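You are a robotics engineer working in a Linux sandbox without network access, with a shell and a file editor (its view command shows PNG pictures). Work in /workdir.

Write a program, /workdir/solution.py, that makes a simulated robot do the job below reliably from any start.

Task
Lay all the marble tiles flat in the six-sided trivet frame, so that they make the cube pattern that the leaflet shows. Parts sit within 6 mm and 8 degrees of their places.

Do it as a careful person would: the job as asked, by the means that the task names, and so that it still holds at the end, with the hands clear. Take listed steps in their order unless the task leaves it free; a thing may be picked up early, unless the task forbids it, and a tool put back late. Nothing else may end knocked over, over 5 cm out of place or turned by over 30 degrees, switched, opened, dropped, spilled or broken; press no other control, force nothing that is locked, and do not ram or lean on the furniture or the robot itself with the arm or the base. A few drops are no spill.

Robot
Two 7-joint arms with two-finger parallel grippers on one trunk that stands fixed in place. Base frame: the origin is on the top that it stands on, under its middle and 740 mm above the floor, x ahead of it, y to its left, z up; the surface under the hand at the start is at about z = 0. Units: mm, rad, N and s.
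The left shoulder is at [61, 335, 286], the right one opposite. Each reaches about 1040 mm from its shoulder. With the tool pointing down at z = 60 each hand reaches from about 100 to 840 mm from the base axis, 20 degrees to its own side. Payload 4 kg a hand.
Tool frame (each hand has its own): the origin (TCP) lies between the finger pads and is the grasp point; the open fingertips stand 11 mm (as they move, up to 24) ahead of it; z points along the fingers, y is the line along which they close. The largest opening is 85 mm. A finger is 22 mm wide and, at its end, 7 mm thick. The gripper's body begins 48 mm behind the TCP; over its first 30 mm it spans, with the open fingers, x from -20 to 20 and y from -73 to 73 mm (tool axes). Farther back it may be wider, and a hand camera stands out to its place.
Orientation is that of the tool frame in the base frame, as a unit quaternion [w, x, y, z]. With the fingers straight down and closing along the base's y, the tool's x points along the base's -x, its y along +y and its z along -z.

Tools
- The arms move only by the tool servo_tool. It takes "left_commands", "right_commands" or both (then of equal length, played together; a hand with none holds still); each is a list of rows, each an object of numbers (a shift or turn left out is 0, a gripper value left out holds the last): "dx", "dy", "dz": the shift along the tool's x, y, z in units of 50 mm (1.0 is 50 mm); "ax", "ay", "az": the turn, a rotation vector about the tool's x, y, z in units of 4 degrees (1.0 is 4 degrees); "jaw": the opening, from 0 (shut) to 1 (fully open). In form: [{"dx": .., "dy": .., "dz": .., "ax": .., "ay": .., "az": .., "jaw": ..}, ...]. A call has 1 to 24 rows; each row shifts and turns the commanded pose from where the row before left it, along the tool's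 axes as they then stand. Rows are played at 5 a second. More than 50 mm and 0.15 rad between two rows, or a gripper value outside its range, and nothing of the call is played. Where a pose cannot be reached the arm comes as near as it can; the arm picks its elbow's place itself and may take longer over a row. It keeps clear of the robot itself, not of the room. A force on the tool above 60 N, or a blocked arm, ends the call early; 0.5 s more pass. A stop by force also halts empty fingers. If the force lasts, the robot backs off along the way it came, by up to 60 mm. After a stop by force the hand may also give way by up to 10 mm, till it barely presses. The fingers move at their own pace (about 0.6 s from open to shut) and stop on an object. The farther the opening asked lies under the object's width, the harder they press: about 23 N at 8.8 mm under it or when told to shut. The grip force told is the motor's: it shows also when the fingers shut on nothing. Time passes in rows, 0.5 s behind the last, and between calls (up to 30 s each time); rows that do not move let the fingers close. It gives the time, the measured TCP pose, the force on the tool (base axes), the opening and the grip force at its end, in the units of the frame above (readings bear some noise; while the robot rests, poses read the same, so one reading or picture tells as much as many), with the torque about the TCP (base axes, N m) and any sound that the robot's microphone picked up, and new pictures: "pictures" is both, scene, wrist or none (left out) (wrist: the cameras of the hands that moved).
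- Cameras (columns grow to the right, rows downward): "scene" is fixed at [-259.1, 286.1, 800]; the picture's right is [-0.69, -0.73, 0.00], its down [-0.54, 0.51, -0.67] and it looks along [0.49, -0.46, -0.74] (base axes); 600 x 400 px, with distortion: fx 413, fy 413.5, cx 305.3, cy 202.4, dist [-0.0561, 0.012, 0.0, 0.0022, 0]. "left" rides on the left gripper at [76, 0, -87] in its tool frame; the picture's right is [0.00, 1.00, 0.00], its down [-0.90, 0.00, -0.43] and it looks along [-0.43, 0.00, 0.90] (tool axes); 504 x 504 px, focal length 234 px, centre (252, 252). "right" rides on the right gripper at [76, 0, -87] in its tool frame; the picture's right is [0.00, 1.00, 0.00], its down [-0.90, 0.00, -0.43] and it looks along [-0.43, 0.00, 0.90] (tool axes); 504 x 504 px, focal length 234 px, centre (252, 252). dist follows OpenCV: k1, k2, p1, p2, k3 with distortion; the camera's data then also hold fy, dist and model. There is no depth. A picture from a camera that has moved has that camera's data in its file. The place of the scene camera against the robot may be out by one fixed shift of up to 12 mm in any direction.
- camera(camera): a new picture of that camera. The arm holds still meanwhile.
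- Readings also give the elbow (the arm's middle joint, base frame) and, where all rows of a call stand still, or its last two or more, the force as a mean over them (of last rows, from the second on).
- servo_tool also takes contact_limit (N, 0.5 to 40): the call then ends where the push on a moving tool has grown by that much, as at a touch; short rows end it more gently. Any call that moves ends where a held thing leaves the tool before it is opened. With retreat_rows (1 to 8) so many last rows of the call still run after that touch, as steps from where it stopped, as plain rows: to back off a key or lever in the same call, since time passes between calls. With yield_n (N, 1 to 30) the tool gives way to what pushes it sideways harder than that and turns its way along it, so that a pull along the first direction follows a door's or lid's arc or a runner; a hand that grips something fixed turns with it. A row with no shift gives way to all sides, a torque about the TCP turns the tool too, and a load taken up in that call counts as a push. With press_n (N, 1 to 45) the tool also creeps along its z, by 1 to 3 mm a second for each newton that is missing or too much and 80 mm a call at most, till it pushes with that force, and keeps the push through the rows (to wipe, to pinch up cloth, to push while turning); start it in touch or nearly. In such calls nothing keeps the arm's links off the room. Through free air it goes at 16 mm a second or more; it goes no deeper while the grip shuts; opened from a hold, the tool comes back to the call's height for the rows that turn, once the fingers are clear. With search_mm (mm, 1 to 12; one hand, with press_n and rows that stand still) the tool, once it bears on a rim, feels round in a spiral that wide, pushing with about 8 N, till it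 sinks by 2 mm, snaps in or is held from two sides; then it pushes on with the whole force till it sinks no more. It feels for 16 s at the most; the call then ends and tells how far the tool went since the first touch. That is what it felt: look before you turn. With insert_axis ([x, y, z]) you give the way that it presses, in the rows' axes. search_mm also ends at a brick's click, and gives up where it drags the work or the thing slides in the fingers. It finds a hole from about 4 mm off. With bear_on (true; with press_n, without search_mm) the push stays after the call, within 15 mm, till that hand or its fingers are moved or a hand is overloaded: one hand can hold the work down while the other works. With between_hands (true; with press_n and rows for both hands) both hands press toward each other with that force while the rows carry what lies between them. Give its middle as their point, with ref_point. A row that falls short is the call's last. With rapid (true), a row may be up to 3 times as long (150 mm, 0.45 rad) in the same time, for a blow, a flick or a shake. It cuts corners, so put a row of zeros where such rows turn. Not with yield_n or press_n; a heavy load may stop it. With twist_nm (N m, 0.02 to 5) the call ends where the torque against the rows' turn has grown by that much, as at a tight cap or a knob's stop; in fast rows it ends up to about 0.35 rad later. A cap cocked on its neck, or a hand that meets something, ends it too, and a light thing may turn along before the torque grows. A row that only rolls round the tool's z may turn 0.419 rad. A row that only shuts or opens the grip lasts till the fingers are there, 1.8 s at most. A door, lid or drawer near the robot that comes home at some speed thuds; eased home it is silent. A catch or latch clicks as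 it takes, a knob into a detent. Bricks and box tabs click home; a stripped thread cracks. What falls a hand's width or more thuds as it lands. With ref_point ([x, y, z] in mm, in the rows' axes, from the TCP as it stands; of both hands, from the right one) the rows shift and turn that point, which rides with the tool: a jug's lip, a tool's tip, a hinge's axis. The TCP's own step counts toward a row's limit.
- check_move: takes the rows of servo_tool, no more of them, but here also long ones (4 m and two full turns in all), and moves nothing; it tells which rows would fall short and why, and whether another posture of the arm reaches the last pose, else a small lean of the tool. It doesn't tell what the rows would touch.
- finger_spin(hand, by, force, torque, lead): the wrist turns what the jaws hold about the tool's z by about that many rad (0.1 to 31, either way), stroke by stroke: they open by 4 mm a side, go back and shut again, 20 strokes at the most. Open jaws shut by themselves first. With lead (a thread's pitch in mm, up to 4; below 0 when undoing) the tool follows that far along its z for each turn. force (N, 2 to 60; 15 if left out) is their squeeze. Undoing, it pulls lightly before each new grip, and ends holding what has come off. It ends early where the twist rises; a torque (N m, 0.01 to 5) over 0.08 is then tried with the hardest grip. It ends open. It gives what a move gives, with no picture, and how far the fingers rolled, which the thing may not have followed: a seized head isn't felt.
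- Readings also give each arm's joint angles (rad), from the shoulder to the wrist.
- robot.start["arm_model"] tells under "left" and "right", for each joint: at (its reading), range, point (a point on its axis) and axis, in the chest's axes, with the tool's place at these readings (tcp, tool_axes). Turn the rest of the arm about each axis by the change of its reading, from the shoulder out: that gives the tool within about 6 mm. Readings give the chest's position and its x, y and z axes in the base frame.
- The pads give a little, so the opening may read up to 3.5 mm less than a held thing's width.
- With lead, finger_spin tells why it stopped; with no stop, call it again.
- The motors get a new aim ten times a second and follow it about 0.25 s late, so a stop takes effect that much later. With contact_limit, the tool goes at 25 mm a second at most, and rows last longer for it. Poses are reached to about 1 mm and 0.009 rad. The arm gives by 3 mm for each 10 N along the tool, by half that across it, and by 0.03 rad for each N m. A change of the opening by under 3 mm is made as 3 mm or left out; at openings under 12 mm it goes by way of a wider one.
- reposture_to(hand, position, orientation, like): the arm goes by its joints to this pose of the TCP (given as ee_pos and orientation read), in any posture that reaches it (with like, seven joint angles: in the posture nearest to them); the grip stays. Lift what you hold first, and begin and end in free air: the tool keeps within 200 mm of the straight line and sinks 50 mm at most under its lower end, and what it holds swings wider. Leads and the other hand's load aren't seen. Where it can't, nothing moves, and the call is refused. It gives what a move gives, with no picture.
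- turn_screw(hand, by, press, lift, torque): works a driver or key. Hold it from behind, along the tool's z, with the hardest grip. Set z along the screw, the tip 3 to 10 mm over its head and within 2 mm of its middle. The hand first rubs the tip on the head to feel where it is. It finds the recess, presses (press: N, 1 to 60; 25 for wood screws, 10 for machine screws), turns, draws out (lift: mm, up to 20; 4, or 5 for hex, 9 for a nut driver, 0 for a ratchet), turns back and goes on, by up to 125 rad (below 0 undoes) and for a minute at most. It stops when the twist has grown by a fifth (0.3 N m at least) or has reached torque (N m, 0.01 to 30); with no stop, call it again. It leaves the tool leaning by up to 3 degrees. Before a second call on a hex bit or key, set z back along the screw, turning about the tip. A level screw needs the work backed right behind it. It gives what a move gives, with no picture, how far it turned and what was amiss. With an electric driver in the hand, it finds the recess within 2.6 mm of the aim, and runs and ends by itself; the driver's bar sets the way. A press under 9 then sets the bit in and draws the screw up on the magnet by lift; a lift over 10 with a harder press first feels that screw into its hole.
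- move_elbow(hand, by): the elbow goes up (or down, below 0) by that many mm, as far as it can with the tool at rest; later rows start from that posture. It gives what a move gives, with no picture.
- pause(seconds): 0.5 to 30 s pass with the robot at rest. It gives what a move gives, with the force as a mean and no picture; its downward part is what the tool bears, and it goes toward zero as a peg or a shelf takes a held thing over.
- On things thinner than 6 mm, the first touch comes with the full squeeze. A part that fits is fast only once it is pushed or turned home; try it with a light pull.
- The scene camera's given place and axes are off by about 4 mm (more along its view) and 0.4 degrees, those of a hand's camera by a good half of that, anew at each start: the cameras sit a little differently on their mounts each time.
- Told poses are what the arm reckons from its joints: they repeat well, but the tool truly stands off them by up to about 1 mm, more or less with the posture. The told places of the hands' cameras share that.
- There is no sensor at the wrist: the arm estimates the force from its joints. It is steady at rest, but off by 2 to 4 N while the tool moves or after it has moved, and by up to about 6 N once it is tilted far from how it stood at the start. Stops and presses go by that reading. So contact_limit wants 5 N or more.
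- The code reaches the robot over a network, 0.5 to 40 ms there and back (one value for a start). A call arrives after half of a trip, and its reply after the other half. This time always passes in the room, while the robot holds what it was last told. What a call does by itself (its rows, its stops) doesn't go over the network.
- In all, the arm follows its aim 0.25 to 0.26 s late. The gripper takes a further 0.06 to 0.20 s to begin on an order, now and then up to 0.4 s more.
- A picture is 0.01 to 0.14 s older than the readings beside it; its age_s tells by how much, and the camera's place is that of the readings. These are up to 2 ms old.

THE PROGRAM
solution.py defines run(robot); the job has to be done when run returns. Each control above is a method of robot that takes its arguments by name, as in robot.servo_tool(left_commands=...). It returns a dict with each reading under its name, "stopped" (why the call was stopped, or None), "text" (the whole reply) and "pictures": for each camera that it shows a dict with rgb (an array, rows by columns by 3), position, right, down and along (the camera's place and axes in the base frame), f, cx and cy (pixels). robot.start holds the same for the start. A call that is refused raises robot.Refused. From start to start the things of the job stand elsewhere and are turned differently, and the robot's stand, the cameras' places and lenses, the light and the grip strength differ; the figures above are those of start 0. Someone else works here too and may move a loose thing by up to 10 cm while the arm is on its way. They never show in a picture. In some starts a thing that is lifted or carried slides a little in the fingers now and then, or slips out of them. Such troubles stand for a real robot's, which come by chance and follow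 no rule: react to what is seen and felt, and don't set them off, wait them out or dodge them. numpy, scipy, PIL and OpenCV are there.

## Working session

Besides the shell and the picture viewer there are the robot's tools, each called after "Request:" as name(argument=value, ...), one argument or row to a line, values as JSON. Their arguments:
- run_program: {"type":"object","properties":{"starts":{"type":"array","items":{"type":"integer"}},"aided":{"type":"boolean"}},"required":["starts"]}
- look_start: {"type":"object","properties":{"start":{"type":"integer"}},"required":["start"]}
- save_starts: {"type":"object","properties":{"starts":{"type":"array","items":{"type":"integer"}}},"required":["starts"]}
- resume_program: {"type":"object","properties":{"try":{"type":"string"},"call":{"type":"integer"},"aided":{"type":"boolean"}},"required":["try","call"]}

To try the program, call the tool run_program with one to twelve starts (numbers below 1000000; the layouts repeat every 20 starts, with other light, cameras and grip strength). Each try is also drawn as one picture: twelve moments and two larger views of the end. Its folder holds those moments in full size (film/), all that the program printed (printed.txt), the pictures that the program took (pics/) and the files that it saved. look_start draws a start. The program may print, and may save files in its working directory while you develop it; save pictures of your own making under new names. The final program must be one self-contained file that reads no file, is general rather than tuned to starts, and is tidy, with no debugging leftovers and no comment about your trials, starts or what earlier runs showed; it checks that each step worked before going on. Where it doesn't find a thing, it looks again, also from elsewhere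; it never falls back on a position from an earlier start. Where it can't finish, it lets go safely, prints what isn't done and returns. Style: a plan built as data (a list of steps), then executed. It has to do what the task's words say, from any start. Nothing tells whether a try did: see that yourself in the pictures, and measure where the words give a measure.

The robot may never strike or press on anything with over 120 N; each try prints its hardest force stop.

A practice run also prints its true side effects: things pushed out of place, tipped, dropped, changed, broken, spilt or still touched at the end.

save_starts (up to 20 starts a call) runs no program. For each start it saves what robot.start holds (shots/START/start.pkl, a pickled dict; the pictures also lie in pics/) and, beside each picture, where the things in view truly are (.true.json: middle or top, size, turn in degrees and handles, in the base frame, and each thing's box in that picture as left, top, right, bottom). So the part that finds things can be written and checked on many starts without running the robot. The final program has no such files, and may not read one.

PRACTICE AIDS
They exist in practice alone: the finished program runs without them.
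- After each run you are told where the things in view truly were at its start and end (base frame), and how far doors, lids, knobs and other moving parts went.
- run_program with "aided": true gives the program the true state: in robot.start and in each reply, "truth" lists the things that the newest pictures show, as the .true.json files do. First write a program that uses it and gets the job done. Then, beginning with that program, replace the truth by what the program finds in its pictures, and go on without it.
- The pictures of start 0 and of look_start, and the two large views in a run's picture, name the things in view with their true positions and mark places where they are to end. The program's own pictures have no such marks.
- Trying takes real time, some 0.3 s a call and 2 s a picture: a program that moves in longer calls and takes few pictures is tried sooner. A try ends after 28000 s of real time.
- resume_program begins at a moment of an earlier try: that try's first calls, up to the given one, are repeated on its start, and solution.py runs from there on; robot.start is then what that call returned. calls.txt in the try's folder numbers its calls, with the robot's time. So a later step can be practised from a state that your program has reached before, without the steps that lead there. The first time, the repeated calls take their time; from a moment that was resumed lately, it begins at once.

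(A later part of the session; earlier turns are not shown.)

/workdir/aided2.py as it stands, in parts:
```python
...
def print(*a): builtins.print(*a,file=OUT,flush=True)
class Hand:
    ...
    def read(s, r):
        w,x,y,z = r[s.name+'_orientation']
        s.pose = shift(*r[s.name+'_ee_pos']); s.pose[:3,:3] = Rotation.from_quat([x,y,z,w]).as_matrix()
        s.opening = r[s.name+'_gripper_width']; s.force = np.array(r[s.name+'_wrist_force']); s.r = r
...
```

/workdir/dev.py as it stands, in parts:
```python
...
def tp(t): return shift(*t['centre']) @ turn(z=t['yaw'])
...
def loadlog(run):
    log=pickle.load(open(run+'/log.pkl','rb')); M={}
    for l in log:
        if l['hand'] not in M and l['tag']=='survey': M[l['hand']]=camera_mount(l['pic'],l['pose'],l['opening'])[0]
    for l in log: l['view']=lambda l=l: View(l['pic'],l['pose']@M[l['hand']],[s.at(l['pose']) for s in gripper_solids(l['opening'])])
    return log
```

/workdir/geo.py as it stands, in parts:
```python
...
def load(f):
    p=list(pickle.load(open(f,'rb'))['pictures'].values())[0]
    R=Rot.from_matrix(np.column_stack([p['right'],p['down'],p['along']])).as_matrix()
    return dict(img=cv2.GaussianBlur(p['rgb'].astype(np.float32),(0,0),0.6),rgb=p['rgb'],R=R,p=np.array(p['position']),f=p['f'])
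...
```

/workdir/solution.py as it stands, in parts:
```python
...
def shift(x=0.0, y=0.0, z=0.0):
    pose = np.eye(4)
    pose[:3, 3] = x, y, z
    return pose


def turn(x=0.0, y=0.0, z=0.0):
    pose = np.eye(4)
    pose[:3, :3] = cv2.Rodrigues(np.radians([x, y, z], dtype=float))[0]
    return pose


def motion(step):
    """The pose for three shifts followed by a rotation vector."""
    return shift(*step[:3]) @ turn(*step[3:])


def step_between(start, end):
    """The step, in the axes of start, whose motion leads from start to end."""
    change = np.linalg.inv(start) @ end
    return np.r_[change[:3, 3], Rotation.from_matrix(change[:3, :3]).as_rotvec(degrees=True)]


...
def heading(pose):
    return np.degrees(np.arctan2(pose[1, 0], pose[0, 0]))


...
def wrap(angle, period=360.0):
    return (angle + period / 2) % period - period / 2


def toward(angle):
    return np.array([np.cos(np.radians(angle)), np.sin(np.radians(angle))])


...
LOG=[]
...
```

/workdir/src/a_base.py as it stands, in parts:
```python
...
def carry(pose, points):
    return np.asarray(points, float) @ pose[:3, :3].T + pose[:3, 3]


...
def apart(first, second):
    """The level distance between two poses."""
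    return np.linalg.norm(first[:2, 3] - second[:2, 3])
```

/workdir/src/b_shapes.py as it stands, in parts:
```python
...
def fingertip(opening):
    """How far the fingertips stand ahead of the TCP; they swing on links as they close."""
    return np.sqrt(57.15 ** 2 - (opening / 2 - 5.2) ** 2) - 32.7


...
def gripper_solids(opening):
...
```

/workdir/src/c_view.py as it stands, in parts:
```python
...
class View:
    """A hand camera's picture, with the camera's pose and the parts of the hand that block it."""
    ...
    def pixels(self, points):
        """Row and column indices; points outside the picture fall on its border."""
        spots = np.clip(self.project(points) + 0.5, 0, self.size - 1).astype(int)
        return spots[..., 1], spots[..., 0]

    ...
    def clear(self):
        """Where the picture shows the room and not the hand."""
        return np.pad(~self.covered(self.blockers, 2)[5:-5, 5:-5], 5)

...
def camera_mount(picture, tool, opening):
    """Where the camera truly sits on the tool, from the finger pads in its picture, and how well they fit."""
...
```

View /workdir/pics/m1.png

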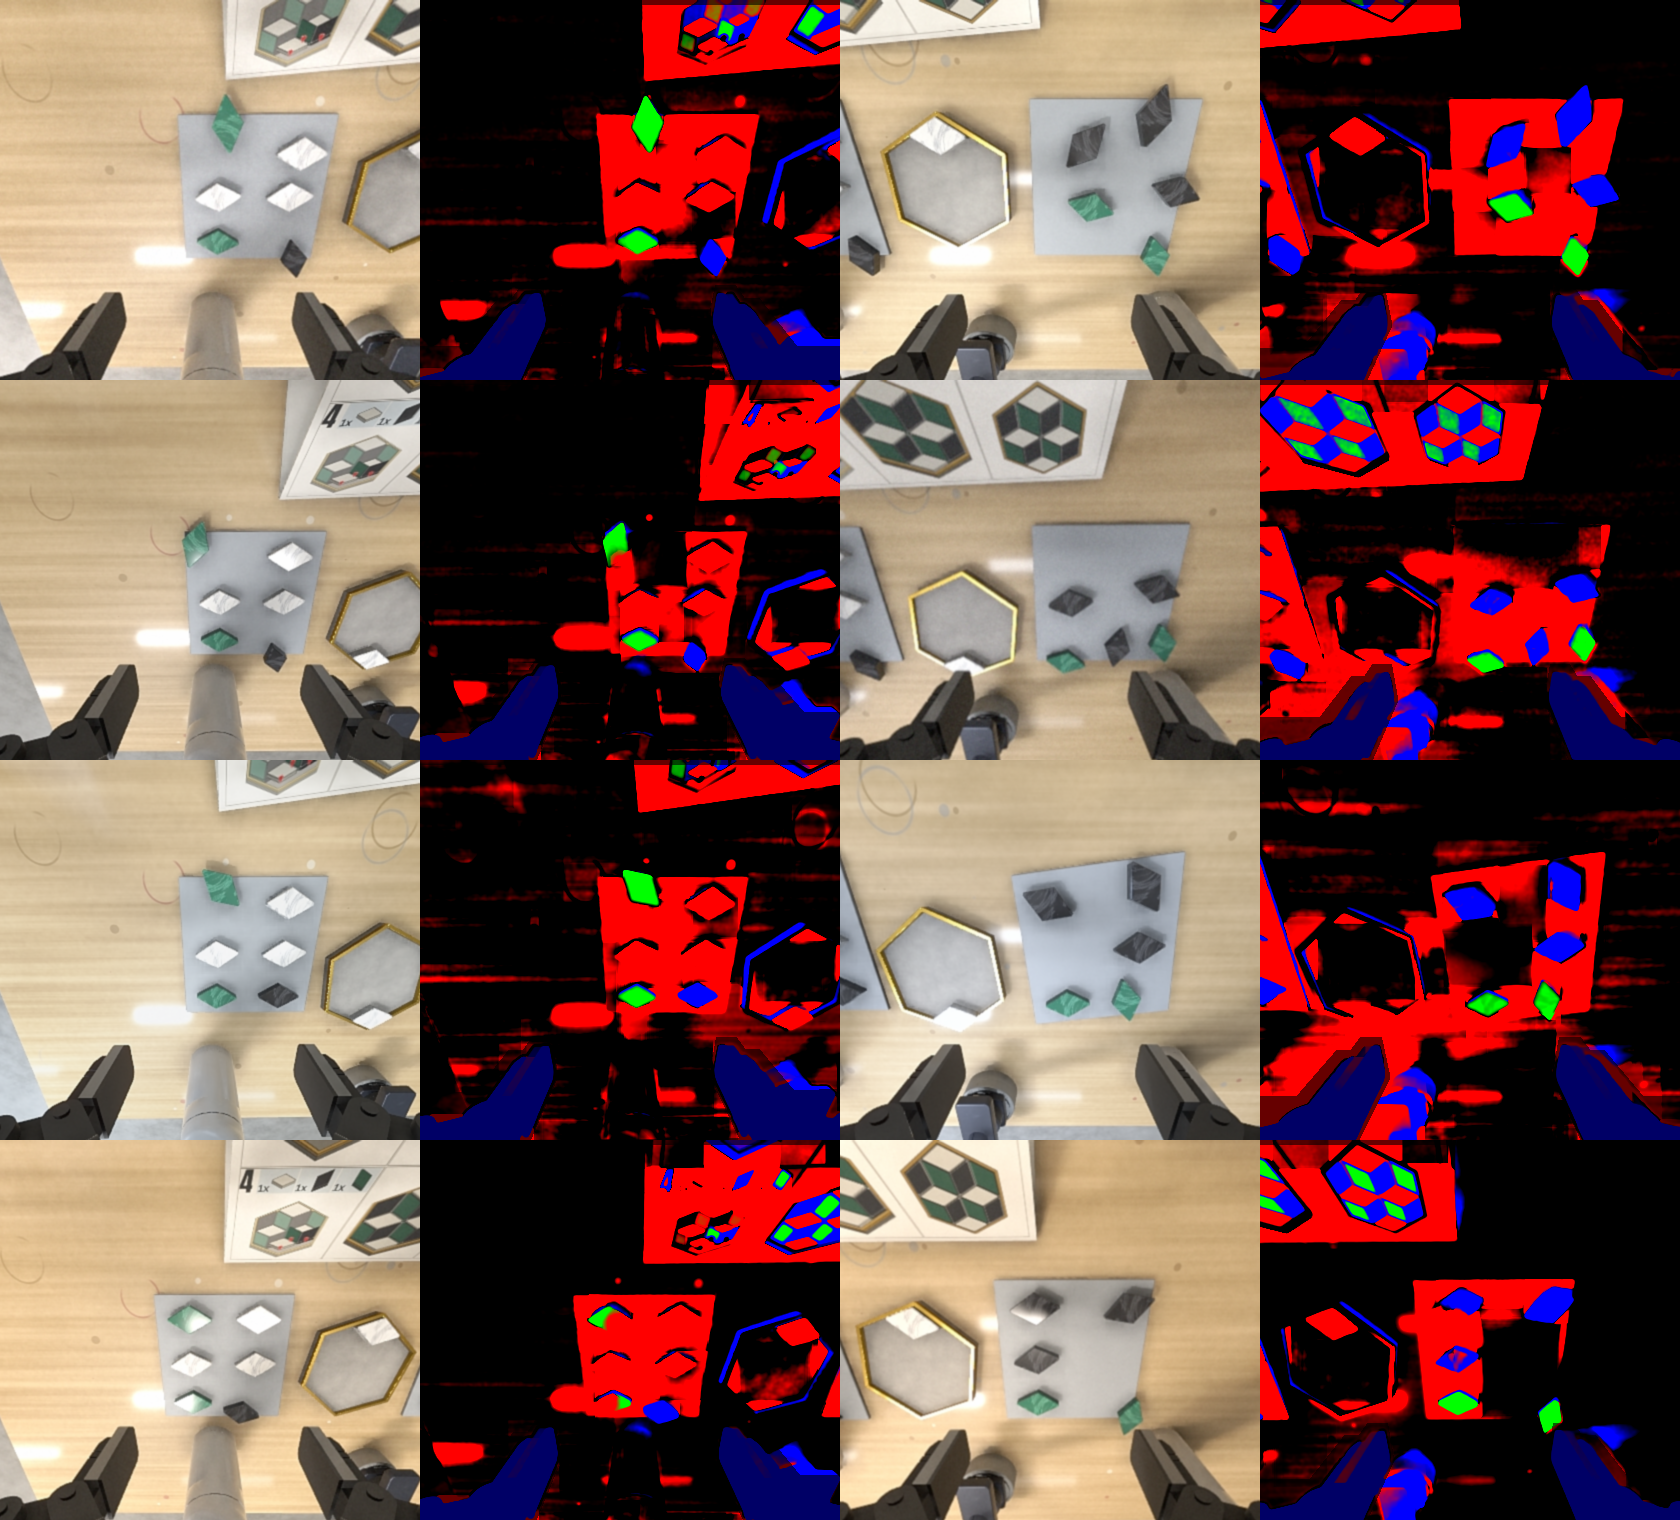

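```bash
cd /workdir && cat > t6.py <<'E'
exec(open('dev.py').read())
import json
from collections import defaultdict
R=defaultdict(list)
g=np.array([(a*19+b*19,a*11-b*11,9) for a in np.linspace(-.7,.7,5) for b in np.linspace(-.7,.7,5)])
def add(v,tr,ref,key=''):
    for t in tr:
        if 'marble' in t['name'] and t['centre'][2]<24 and t['tilt']<2: n=t['name'][:5]; P=carry(tp(t),g)
        elif 'board' in t['name']: n='board'; P=carry(tp(t),g*[3,5,.44])
        elif 'frame' in t['name'] and not any('marble' in s['name'] and apart(tp(s),tp(t))<80 for s in tr): n='floor'; P=carry(tp(t),g*[1.5,2,-.2])
        else: continue
        px=v.pixels(P)
        if v.clear[px].mean()<.9: continue
        c=np.median(v.image[px],0); R[n+key].append(np.r_[c[1],c[1]/ref[1],c[0]/c[1],c[2]/c[1],c[0]/c[1]/ref[0]*ref[1],c[2]/c[1]/ref[2]*ref[1]])
for run in sorted(glob.glob('runs/00[56]_start*')):
    log=loadlog(run); ref={}; pad=[]
    for l in log:
        if l['tag'] not in('survey','hover','after'): continue
        v=l['view']()
        if l['hand'] not in ref: ref[l['hand']]=np.median(v.image[20:250].reshape(-1,3),0)
        add(v,l['truth'],ref[l['hand']],'' if l['tag']=='survey' else ' near')
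        if l['hand']=='left': pad.append(v.image[v.pixels(carry(l['pose'],[[11,s*(l['opening']/2+4),0] for s in(1,-1)]))].mean())
    print(run,[r.round() for r in ref.values()],np.round(pad)[:14])
for k in sorted(R):
    a=np.array(R[k]); print(k.ljust(11),len(a),*[np.percentile(a[:,j],[1,10,50,90,99]).round(2) for j in (1,2,3,4,5)])
print([np.median(pickle.load(open(f'shots/{i}/start.pkl','rb'))['pictures']['scene']['rgb'][150:350,250:500].reshape(-1,3),0).astype(int).tolist() for i in range(20)])
E
python t6.py
```

```text
runs/005_start1 [array([205., 175., 135.], dtype=float32), array([175., 153., 112.], dtype=float32)] [84. 84. 59. 63. 83. 77. 68. 71. 64. 72. 58. 66.]
runs/005_start14 [array([191., 167., 136.], dtype=float32), array([182., 149., 101.], dtype=float32)] [74. 74. 79. 66. 67. 57. 66. 68.]
runs/006_start11 [array([188., 158., 119.], dtype=float32), array([176., 152., 109.], dtype=float32)] [81. 67. 59. 54. 56. 64. 56. 60. 72. 63. 67. 63. 67. 71.]
runs/006_start14 [array([209., 177., 133.], dtype=float32), array([186., 152., 104.], dtype=float32)] [87. 79. 63. 74. 61. 86. 93. 74. 63. 80. 62. 70. 79. 73.]
runs/006_start18 [array([174., 153., 121.], dtype=float32), array([163., 151., 116.], dtype=float32)] [76. 76. 65. 70. 75. 75. 70. 64. 80. 59. 56. 74. 70. 67.]
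runs/006_start3 [array([180., 156., 121.], dtype=float32), array([149., 127.,  97.], dtype=float32)] [77. 71. 57. 59. 63. 67. 55. 56. 53. 66. 61. 63. 50. 75.]
runs/006_start5 [array([170., 145., 107.], dtype=float32), array([160., 137., 102.], dtype=float32)] [69. 66. 51. 58. 48. 59. 50. 52. 63. 56. 72. 55. 46. 61.]
runs/006_start8 [array([194., 174., 141.], dtype=float32), array([173., 155., 121.], dtype=float32)] [83. 84. 65. 70. 92. 74. 78. 84. 73. 74. 63. 68.]
black       149 [0.25 0.28 0.34 0.65 1.69] [0.95 0.97 1.02 1.07 1.1 ] [0.9  0.94 1.02 1.07 1.11] [0.82 0.85 0.87 0.91 0.95] [1.17 1.27 1.36 1.4  1.45]
black near  215 [0.2  0.22 0.31 0.46 0.88] [0.94 0.97 1.02 1.07 1.11] [0.91 0.95 1.01 1.06 1.11] [0.85 0.86 0.88 0.9  0.95] [1.15 1.27 1.33 1.39 1.42]
board       68 [0.71 0.76 0.96 1.2  1.29] [0.94 0.95 0.98 1.03 1.04] [0.95 0.96 1.02 1.04 1.08] [0.83 0.84 0.85 0.86 0.89] [1.18 1.29 1.34 1.39 1.4 ]
board near  37 [0.7  0.78 0.95 1.09 1.28] [0.92 0.95 1.   1.03 1.04] [0.95 0.96 1.01 1.04 1.08] [0.83 0.84 0.85 0.89 0.89] [1.19 1.19 1.34 1.39 1.41]
floor       26 [0.82 0.88 1.02 1.22 1.27] [0.98 0.99 1.03 1.07 1.09] [0.9  0.91 0.96 0.99 1.02] [0.86 0.87 0.89 0.91 0.91] [1.2  1.2  1.27 1.31 1.32]
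floor near  2 [1.03 1.03 1.04 1.04 1.05] [0.98 0.99 1.03 1.07 1.08] [0.89 0.9  0.93 0.97 0.98] [0.88 0.88 0.89 0.9  0.9 ] [1.27 1.28 1.29 1.3  1.3 ]
green       163 [0.55 0.65 0.75 1.47 1.73] [0.48 0.5  0.56 0.94 1.01] [0.74 0.77 0.81 0.98 1.  ] [0.42 0.43 0.48 0.81 0.89] [0.98 1.01 1.07 1.27 1.39]
green near  173 [0.42 0.48 0.71 0.93 1.36] [0.45 0.48 0.55 0.7  0.96] [0.73 0.75 0.81 0.87 0.98] [0.38 0.42 0.47 0.6  0.82] [0.91 0.99 1.06 1.14 1.26]
white       139 [0.98 1.06 1.36 1.55 1.76] [0.98 1.   1.01 1.06 1.06] [0.92 0.96 0.98 1.   1.03] [0.84 0.86 0.88 0.89 0.92] [1.14 1.24 1.28 1.32 1.37]
white near  156 [0.84 0.96 1.24 1.53 1.68] [0.96 0.98 1.01 1.05 1.07] [0.91 0.93 0.98 1.   1.04] [0.84 0.87 0.88 0.91 0.92] [1.14 1.23 1.28 1.33 1.37]
[[141, 116, 87], [166, 138, 107], [137, 126, 104], [128, 123, 107], [127, 117, 98], [148, 130, 99], [152, 133, 106], [130, 110, 87], [179, 175, 139], [168, 149, 111], [171, 150, 119], [157, 142, 106], [122, 105, 74], [170, 150, 116], [158, 136, 104], [150, 136, 115], [135, 121, 93], [166, 137, 113], [167, 153, 119], [179, 160, 119]]
```

```bash
cd /workdir && cat > src/e_hand.py <<'E'


# ---------------------------------------------------------------- moving

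class Mishap(Exception):
    """Something didn't go as planned; the step is taken up again after a new look."""


DOWN = turn(x=180)
FULLY_OPEN = 85.0
READY_JOINTS = [0, -0.15, 0, 1.95, 0, 1.35, 0]
WRIST_LENGTH, NEAREST_WRIST, FARTHEST_WRIST = 309.5, 252.0, 722.0


def tool_at(x, y, z, angle=0.0):
    """The tool pointing down, with its camera toward the angle."""
    return shift(x, y, z) @ turn(z=angle) @ DOWN


def at_height(pose, z):
    return shift(z=z - pose[2, 3]) @ pose


class Hand:
    """One arm. Its moves are given as legs: pairs of a goal and a pace in mm a row."""

    def __init__(self, robot, name):
        self.robot, self.name = robot, name
        self.side = 1 if name == "left" else -1
        self.shoulder = np.array([60.0, 330.0 * self.side, 286.0])
        self.parking = tool_at(250, 540 * self.side, 300)
        self.mount, self.mount_support = None, 0.0
        self.read(robot.start)
        self.aim = self.pose

    def read(self, reply):
        w, x, y, z = reply[self.name + "_orientation"]
        self.pose = shift(*reply[self.name + "_ee_pos"])
        self.pose[:3, :3] = Rotation.from_quat([x, y, z, w]).as_matrix()
        self.opening = reply[self.name + "_gripper_width"]
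        self.joints = np.array(reply[self.name + "_joint angles"])

    def wrist(self, pose):
        return carry(pose, [0, 0, -WRIST_LENGTH]) - self.shoulder

    def outward(self, point):
        """The direction from the shoulder to the point: the heading that suits the arm best there."""
        return np.degrees(np.arctan2(*(point[:2] - self.shoulder[:2])[::-1]))

    def strain(self, pose):
        """How awkward a pose is for this arm; infinite where it is out of reach."""
        wrist = self.wrist(pose)
        stretch = np.linalg.norm(wrist)
        if not NEAREST_WRIST <= stretch <= FARTHEST_WRIST:
            return np.inf
        twist = wrap(heading(pose) - self.outward(wrist + self.shoulder))
        camera = carry(pose, [76, 0, -87])[:2]
        crowding = sum(max(0, 170 - np.linalg.norm(camera - post)) for post in ((60, 330), (0, 0), (60, -330)))
        return (twist / 90) ** 4 + crowding / 20 + max(0, stretch - 600) / 100

    def within_reach(self, pose):
        """The pose, shifted out of the dead zone round the shoulder."""
        wrist = self.wrist(pose)
        needed = np.sqrt(max(0.0, (NEAREST_WRIST + 3) ** 2 - wrist[2] ** 2))
        return shift(*wrist[:2] * max(0.0, needed / np.linalg.norm(wrist[:2]) - 1)) @ pose

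    def line(self, start, goal, pace):
        """Poses from start to goal; the heading goes the way round that keeps the last joint in its range."""
        ends = []
        for pose in (start, goal):
            upright = [*pose[:3, 3], wrap(heading(pose) + 45 * self.side) - 45 * self.side]
            ends.append(np.r_[upright, step_between(tool_at(*upright), pose)[3:]])
        span = ends[1] - ends[0]
        count = int(max(np.linalg.norm(span[:3]) / pace, np.linalg.norm(span[3:]) / min(7.5, 2 * pace))) + 1
        return [self.within_reach(tool_at(*way[:4]) @ turn(*way[4:])) for way in np.linspace(*ends, count + 1)[1:-1]] + [goal]

    def rows(self, legs):
        poses = [self.aim]
        for goal, pace in legs:
            poses += self.line(poses[-1], goal, pace)
        steps = [step_between(*pair) / [50, 50, 50, 4, 4, 4] for pair in zip(poses, poses[1:])]
        return [dict(zip(("dx", "dy", "dz", "ax", "ay", "az"), step.tolist())) for step in steps]

    def move(self, *legs, opening=None, **limits):
        """Plays the legs; tells whether the tool got to the last goal."""
        rows = self.rows(legs) or [{}]
        if opening is not None:
            rows[0]["jaw"] = opening / FULLY_OPEN
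        for first in range(0, len(rows), 24):
            reply = self.robot.servo_tool(**{self.name + "_commands": rows[first:first + 24]}, **limits)
            self.read(reply)
            if reply["stopped"]:
                break
        goal = legs[-1][0] if legs else self.aim
        error = step_between(goal, self.pose)
        arrived = not reply["stopped"] and np.abs(error).max() < 2.5
        self.aim = goal @ motion(error / 4) if arrived else self.pose
        return arrived

    def look(self):
        picture = self.robot.camera(camera=self.name)["pictures"][self.name]
        if self.mount is None or (self.mount_support < 0.9 and self.opening > 80):
            self.mount_support, self.mount = max(
                (self.mount_support, self.mount), camera_mount(picture, self.pose, self.opening)[::-1], key=lambda found: found[0])
        return View(picture, self.pose @ self.mount, [solid.at(self.pose) for solid in gripper_solids(self.opening)])
E
cat > spy.py <<'E'


# ---------------------------------------------------------------- development only
import pickle as _pickle, time as _time, builtins as _b
_OUT = open('log.txt', 'w'); LOG = []
np.set_printoptions(suppress=True, linewidth=200)
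def note(*a): _b.print(*a, file=_OUT, flush=True)
def tp(t): return shift(*t['centre']) @ turn(z=t['yaw'])
class Spy:
    def __init__(s, robot):
        s.r, s.start, s.Refused, s.last, s.tag, s.truth, s.n = robot, robot.start, robot.Refused, robot.start, '', None, 0
    def __getattr__(s, name):
        def call(**kw):
            t = _time.time(); r = getattr(s.r, name)(**kw); s.n += 1
            if name == 'camera':
                c = kw['camera']; w, x, y, z = s.last[c + '_orientation']
                P = shift(*s.last[c + '_ee_pos']); P[:3, :3] = Rotation.from_quat([x, y, z, w]).as_matrix()
                s.truth = r.get('truth')
                LOG.append(dict(tag=s.tag, hand=c, pose=P, opening=s.last[c + '_gripper_width'], pic=r['pictures'][c], truth=s.truth))
                note(f'   #{s.n} pic {len(LOG) - 1}')
            elif name == 'check_move':
                note(f'   #{s.n} check', r['text'][:230].replace('\n', ' '))
            else:
                s.last = r; c = kw.get('hand') or ('left' if 'left_commands' in kw else 'right')
                extra = [l[:200] for l in r['text'].split('\n') if not l.startswith(('left_', 'right_', 'time_s', 'chest')) and 'joints allow' not in l]
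                note(f'   #{s.n}', c[0], r['time_s'], r[c + '_ee_pos'], 'F', r[c + '_wrist_force'], 'w', r[c + '_gripper_width'], 'J', np.round(r[c + '_joint angles'], 1), f'{_time.time() - t:.1f}s', *extra)
            return r
        return call
_run = run
def run(robot):
    try: _run(Spy(robot))
    finally: _pickle.dump(LOG, open('log.pkl', 'wb'))
E
cat > x_common.py <<'E'


S3=np.sqrt(3)/4
SLOTS=[('black',-3,1,60,-30),('green',-1,1,120,-60),('black',1,1,60,-30),('green',3,1,120,0),('white',-2,0,0,-90),('white',2,0,0,-90),
       ('black',-1,-1,60,-60),('green',-3,-1,120,210),('green',1,-1,120,-60),('black',3,-1,60,-30),('white',0,-2,0,-90)]
def slot(F,k,a=44.8,off=0):
    col,u,v,ax,entry=SLOTS[k]
    return F@shift(*(np.array([u*S3*a,v*.75*a])+off*toward(entry)),23)@turn(z=ax)
class X:
    def __init__(s,robot):
        s.r=robot; s.H=H=[Hand(robot,'left'),Hand(robot,'right')]; things=[]
        for h in H:
            h.move((tool_at(min(h.aim[0,3],400),h.aim[1,3],340,heading(h.aim)),40))
            r=robot.reposture_to(hand=h.name,position=[300,330*h.side,320],orientation=[0,1,0,0],like=READY_JOINTS); h.read(r); h.aim=h.pose
            things+=s.look(h,'survey')
        for h in H:
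            for p in ((330,110,270),(200,110,270)):
                h.move((tool_at(p[0],p[1]*h.side,p[2],0),45)); things+=s.look(h,'survey')
            h.move((h.parking,45))
        s.tiles=list({(t['name'],tuple(t['centre'])):t for t in things if 'marble' in t['name']}.values())
    def look(s,h,tag):
        s.r.tag=tag; h.look()
        for t in s.r.truth:
            if 'frame' in t['name']: s.F=shift(z=-16)@tp(t)
        return s.r.truth
    def near(s,h,P,tag='x',name='marble'):
        return min([t for t in s.look(h,tag) if name in t['name']],key=lambda t:apart(tp(t),P))
    def take(s,col,goal):
        c=[]
        for t in s.tiles:
            if not t['name'].startswith(col) or t['tilt']>3: continue
            for h in s.H:
                for psi in (30,-30,150,-150):
                    for flip in (0,180):
                        G=turn(z=psi)@shift(z=3+fingertip(38.1))@DOWN
                        c.append((h.strain(tp(t)@G)+h.strain(goal@turn(z=flip)@G),len(c),t,h,G,flip))
        cost,_,t,h,G,flip=min(c)
        if cost>6: return None,None
        s.tiles.remove(t); o=s.H[h is s.H[0]]
        if abs(o.aim[1,3])<500: o.move((shift(z=60)@o.aim,40),(o.parking,45))
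        P=tp(t)@G; h.move((shift(z=60)@P,40),opening=54); t=s.near(h,P,'hover',t['name']); P=tp(t)@G
        h.move((shift(z=16)@P,25)); h.move((P,4),contact_limit=10); h.move(opening=0)
        h.move((shift(z=35)@P,15))
        return h,turn(z=flip)@G
    def lay(s,k):
        h,G=s.take(SLOTS[k][0],slot(s.F,k))
        if h is None: return
        h.move((shift(z=23)@slot(s.F,k,44,5)@G,30)); s.look(h,'low'); F=s.F
        h.move((shift(z=23)@slot(s.F,k,44,5)@G,20))
        h.move(*[(shift(z=z)@slot(F,k,a,o)@G,p) for z,a,o,p in((14,44,5,4),(14,44,0,2),(7,44,0,3),(7,44.8,0,2))],contact_limit=12)
        h.move(opening=46); h.move((shift(z=60)@h.aim,20)); s.look(h,'after')
E
cat > x_drag.py <<'E'
def run(robot):
    x=X(robot); x.lay(0)
    T=x.F@shift(10,-25,23)@turn(z=100)
    h,G=x.take('green',T); h.move((shift(z=23)@T@G,30),(shift(z=1)@T@G,5)); h.move(opening=48); h.move((shift(z=30)@h.aim,20))
    def drag(step,n,w,goal=None):
        t=x.near(h,h.pose,'drag','green'); A=tp(t); F0=x.F
        if abs(wrap(heading(A)-heading(T)))>90: A=A@turn(z=180)
        D=G.copy(); D[2,3]=9+fingertip(w)
        B=shift(*step[:2])@A@turn(z=step[2]) if goal is None else goal
        h.move((shift(z=8)@A@D,20),opening=w); h.move()
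        h.move((shift(z=-3)@A@D,2),contact_limit=5); z=h.pose[2,3]
        h.move(press_n=n); z=h.pose[2,3]; h.aim=h.pose
        h.move((at_height(B@D,z),3),press_n=n); h.aim=h.pose
        h.move((shift(z=30)@h.aim,10))
        t=x.near(h,h.pose,'drag','green'); E=tp(t)
        note('DRAG',step,n,w,'moved',(E[:2,3]-A[:2,3]),wrap(heading(E)-heading(A),180).round(),'miss',(E[:2,3]-B[:2,3]).round(1),wrap(heading(E)-heading(B),180).round(),t['tilt'],'frame',step_between(F0,x.F).round(1))
    drag((20,0,0),8,18); drag((-10,10,25),8,18); drag((0,-15,-25),14,18); drag((0,10,20),5,18)
    drag((0,0,0),8,18,slot(x.F,1,44.8,12)); drag((0,0,0),8,18,slot(x.F,1,44.8,0)); drag((0,0,0),8,18,slot(x.F,1,44.8,-4))
E
cat > mk.sh <<'E'
#!/bin/sh
# mk.sh [extra files]: dev build;  mk.sh final: the final build
cd /workdir
if [ "$1" = final ]; then cat src/*.py > solution.py; else cat src/*.py "$@" spy.py > solution.py; fi
python -m py_compile solution.py
E
chmod +x mk.sh; ./mk.sh x_common.py x_drag.py
```

```text
(no output)
```

Request:
run_program(
  starts=[1],
  aided=true,
)

```text
start 1: the program ran to its end; ended at 120 s after 94 calls; force stops 0; side effects: none; picture: runs/008_start1/film.png
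truly, at the start (base frame, mm): trivet frame middle [295.0, 25.0, 16.0], turned -91.0 degrees; white marble tile middle [295.0, 320.0, 17.0], turned -86.0 degrees; white marble tile middle [295.0, 210.0, 17.0], turned -86.0 degrees; white marble tile middle [356.0, 201.0, 17.0], turned -89.0 degrees; green marble tile middle [220.0, 320.0, 17.0], turned -93.0 degrees; green marble tile middle [268.0, -180.0, 17.0], turned 76.0 degrees; green marble tile middle [185.0, -292.0, 17.0], turned -164.0 degrees; green marble tile middle [393.0, 308.0, 17.0], turned -173.0 degrees; black marble tile middle [290.0, -303.0, 17.0], turned 75.0 degrees; black marble tile middle [186.0, 187.0, 17.0], turned 13.0 degrees; black marble tile middle [351.0, -166.0, 17.0], turned -42.0 degrees; black marble tile middle [385.0, -253.0, 17.0], turned -11.0 degrees; trivet leaflet middle [558.0, 108.0, 133.0], turned -86.0 degrees; first tile board middle [295.0, 265.0, 4.0], turned -90.0 degrees; second tile board middle [295.0, -205.0, 4.0], turned -90.0 degrees
truly, at the end (base frame, mm): trivet frame middle [295.0, 25.0, 16.0], turned -91.0 degrees; white marble tile middle [295.0, 320.0, 17.0], turned -86.0 degrees; white marble tile middle [295.0, 210.0, 17.0], turned -86.0 degrees; white marble tile middle [356.0, 201.0, 17.0], turned -89.0 degrees; green marble tile middle [220.0, 320.0, 17.0], turned -93.0 degrees; green marble tile middle [268.0, -180.0, 17.0], turned 76.0 degrees; green marble tile middle [185.0, -292.0, 17.0], turned -164.0 degrees; green marble tile middle [300.0, 22.0, 23.0], turned -161.0 degrees; black marble tile middle [290.0, -303.0, 17.0], turned 75.0 degrees; black marble tile middle [186.0, 187.0, 17.0], turned 13.0 degrees; black marble tile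 middle [306.0, -137.0, 17.0], turned -36.0 degrees; black marble tile middle [385.0, -253.0, 17.0], turned -11.0 degrees; trivet leaflet middle [558.0, 108.0, 133.0], turned -86.0 degrees; first tile board middle [295.0, 265.0, 4.0], turned -90.0 degrees; second tile board middle [295.0, -205.0, 4.0], turned -90.0 degrees
```

```bash
cd /workdir && grep DRAG runs/008_start1/log.txt; sed -n 17,47p runs/008_start1/log.txt | cut -c1-260
```

```text
DRAG (20, 0, 0) 8 18 moved [1. 0.] 0.0 miss [-19.   0.] 0.0 0 frame [0. 0. 0. 0. 0. 0.]
DRAG (-10, 10, 25) 8 18 moved [-1.  1.] 1.0 miss [ 9. -9.] -24.0 0 frame [0. 0. 0. 0. 0. 0.]
DRAG (0, -15, -25) 14 18 moved [2. 0.] -3.0 miss [ 2. 15.] 22.0 0 frame [0. 0. 0. 0. 0. 0.]
DRAG (0, 10, 20) 5 18 moved [1. 1.] 5.0 miss [ 1. -9.] -15.0 0 frame [0. 0. 0. 0. 0. 0.]
DRAG (0, 0, 0) 8 18 moved [15.  3.] 3.0 miss [-30.4 -18. ] -14.0 0 frame [0. 0. 0. 0. 0. 0.]
DRAG (0, 0, 0) 8 18 moved [9. 2.] 3.0 miss [-31.9 -21.8] -11.0 0 frame [0. 0. 0. 0. 0. 0.]
DRAG (0, 0, 0) 8 18 moved [3. 0.] 1.0 miss [-32.4 -23.7] -10.0 0 frame [0. 0. 0. 0. 0. 0.]
   #17 l 36.7 [352.4, -167.1, 102.5] F [1.1, 1.3, -0.4] w 54.4 J [ 1.   0.8 -0.1  1.3  0.1  1.   0.2] 5.4s
   #18 pic 6
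   #19 l 37.7 [352.3, -166.3, 58.2] F [-0.2, 0.6, -1.2] w 54.4 J [ 1.   0.9 -0.1  1.3  0.1  0.9  0.1] 1.2s
   #20 l 39.0 [352.5, -167.3, 44.7] F [0.0, 0.0, 3.2] w 54.4 J [ 1.   0.9 -0.1  1.3  0.1  0.9  0.1] 1.5s
   #21 l 40.3 [352.2, -166.5, 42.6] F [-0.3, 1.3, -0.2] w 0.0 J [ 1.   0.9 -0.1  1.3  0.1  0.9  0.1] 1.0s
   #22 l 41.6 [351.2, -166.1, 77.4] F [0.6, -0.3, -0.9] w 0.0 J [ 1.   0.9 -0.1  1.3  0.1  1.   0.1] 1.2s
   #23 l 43.9 [327.1, 78.1, 71.5] F [1.8, -1.1, -1.4] w 0.0 J [ 0.7  0.5 -0.1  2.1  0.1  0.5  0.2] 3.5s
   #24 pic 7
   #25 l 44.6 [327.5, 77.4, 71.3] F [1.3, -0.3, -1.4] w 0.0 J [ 0.7  0.5 -0.1  2.1  0.1  0.5  0.2] 0.9s
   #26 l 47.1 [330.1, 82.3, 56.0] F [-0.1, -0.3, 0.6] w 0.0 J [ 0.7  0.6 -0.1  2.1  0.1  0.5  0.2] 2.7s
   #27 l 48.2 [330.1, 82.2, 56.1] F [-0.1, -0.2, 0.6] w 46.4 J [ 0.7  0.6 -0.1  2.1  0.1  0.5  0.2] 1.3s
   #28 l 49.7 [329.8, 82.0, 115.8] F [-0.6, 0.5, -1.6] w 46.4 J [ 0.7  0.4 -0.1  2.1  0.1  0.7  0.3] 1.4s
   #29 pic 8
   #30 l 51.4 [393.0, 308.6, 102.6] F [0.0, -1.1, -0.3] w 54.4 J [ 0.1  0.4  0.1  2.2 -0.1  0.6  0.4] 2.0s
   #31 pic 9
   #32 l 52.4 [392.2, 307.6, 57.8] F [0.1, 1.9, 0.1] w 54.4 J [ 0.1  0.5  0.1  2.2 -0.1  0.4  0.4] 1.2s
   #33 l 53.7 [392.5, 308.1, 42.8] F [-0.2, -0.2, 0.1] w 54.4 J [ 0.1  0.5  0.1  2.2 -0.1  0.4  0.4] 1.6s
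   #34 l 55.3 [392.3, 308.0, 42.8] F [-0.3, -0.2, 0.2] w 38.1 J [ 0.1  0.5  0.1  2.2 -0.1  0.4  0.4] 2.5s
   #35 l 56.4 [392.8, 307.0, 77.9] F [0.8, -1.3, -2.0] w 38.1 J [ 0.2  0.5  0.1  2.2 -0.1  0.5  0.4] 2.6s
   #36 l 60.1 [270.0, 15.3, 51.1] F [0.4, 0.5, 0.9] w 38.1 J [ 1.1  0.6  0.1  2.1 -0.2  0.5 -0.5] 6.0s
   #37 l 61.0 [269.9, 15.3, 51.0] F [0.3, 0.5, 1.3] w 48.0 J [ 1.1  0.6  0.1  2.1 -0.2  0.5 -0.5] 1.4s
   #38 l 62.6 [269.2, 16.2, 79.7] F [1.5, -1.4, 0.4] w 48.0 J [ 1.1  0.5  0.1  2.1 -0.1  0.6 -0.5] 3.7s
   #39 pic 10
   #40 l 63.9 [269.6, 15.1, 64.9] F [1.2, 0.1, -0.9] w 17.9 J [ 1.1  0.5  0.1  2.1 -0.1  0.5 -0.5] 1.1s
   #41 l 64.5 [269.6, 15.1, 64.9] F [1.2, 0.1, -0.9] w 17.9 J [ 1.1  0.5  0.1  2.1 -0.1  0.5 -0.5] 0.8s
   #42 l 66.3 [269.3, 15.5, 56.1] F [0.5, 0.7, 1.8] w 17.6 J [ 1.1  0.6  0.2  2.1 -0.2  0.5 -0.4] 2.1s stopped in row 6 (left hand): the force on the tool changed by as much as was asked; the commanded pose now lies on the row's line, as far along as the tool 
   #43 l 67.0 [269.3, 15.4, 56.1] F [-0.1, 1.5, 6.1] w 17.6 J [ 1.1  0.6  0.2  2.1 -0.2  0.5 -0.4] 1.8s
   #44 l 68.9 [287.7, 14.5, 55.9] F [-5.2, 1.9, 4.9] w 17.9 J [ 1.   0.6  0.2  2.  -0.2  0.5 -0.4] 3.2s
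   #45 l 70.2 [290.2, 14.6, 83.5] F [0.1, 0.7, -1.2] w 17.9 J [ 1.1  0.5  0.2  2.  -0.2  0.6 -0.4] 1.5s
   #46 pic 11
DRAG (20, 0, 0) 8 18 moved [1. 0.] 0.0 miss [-19.   0.] 0.0 0 frame [0. 0. 0. 0. 0. 0.]
```

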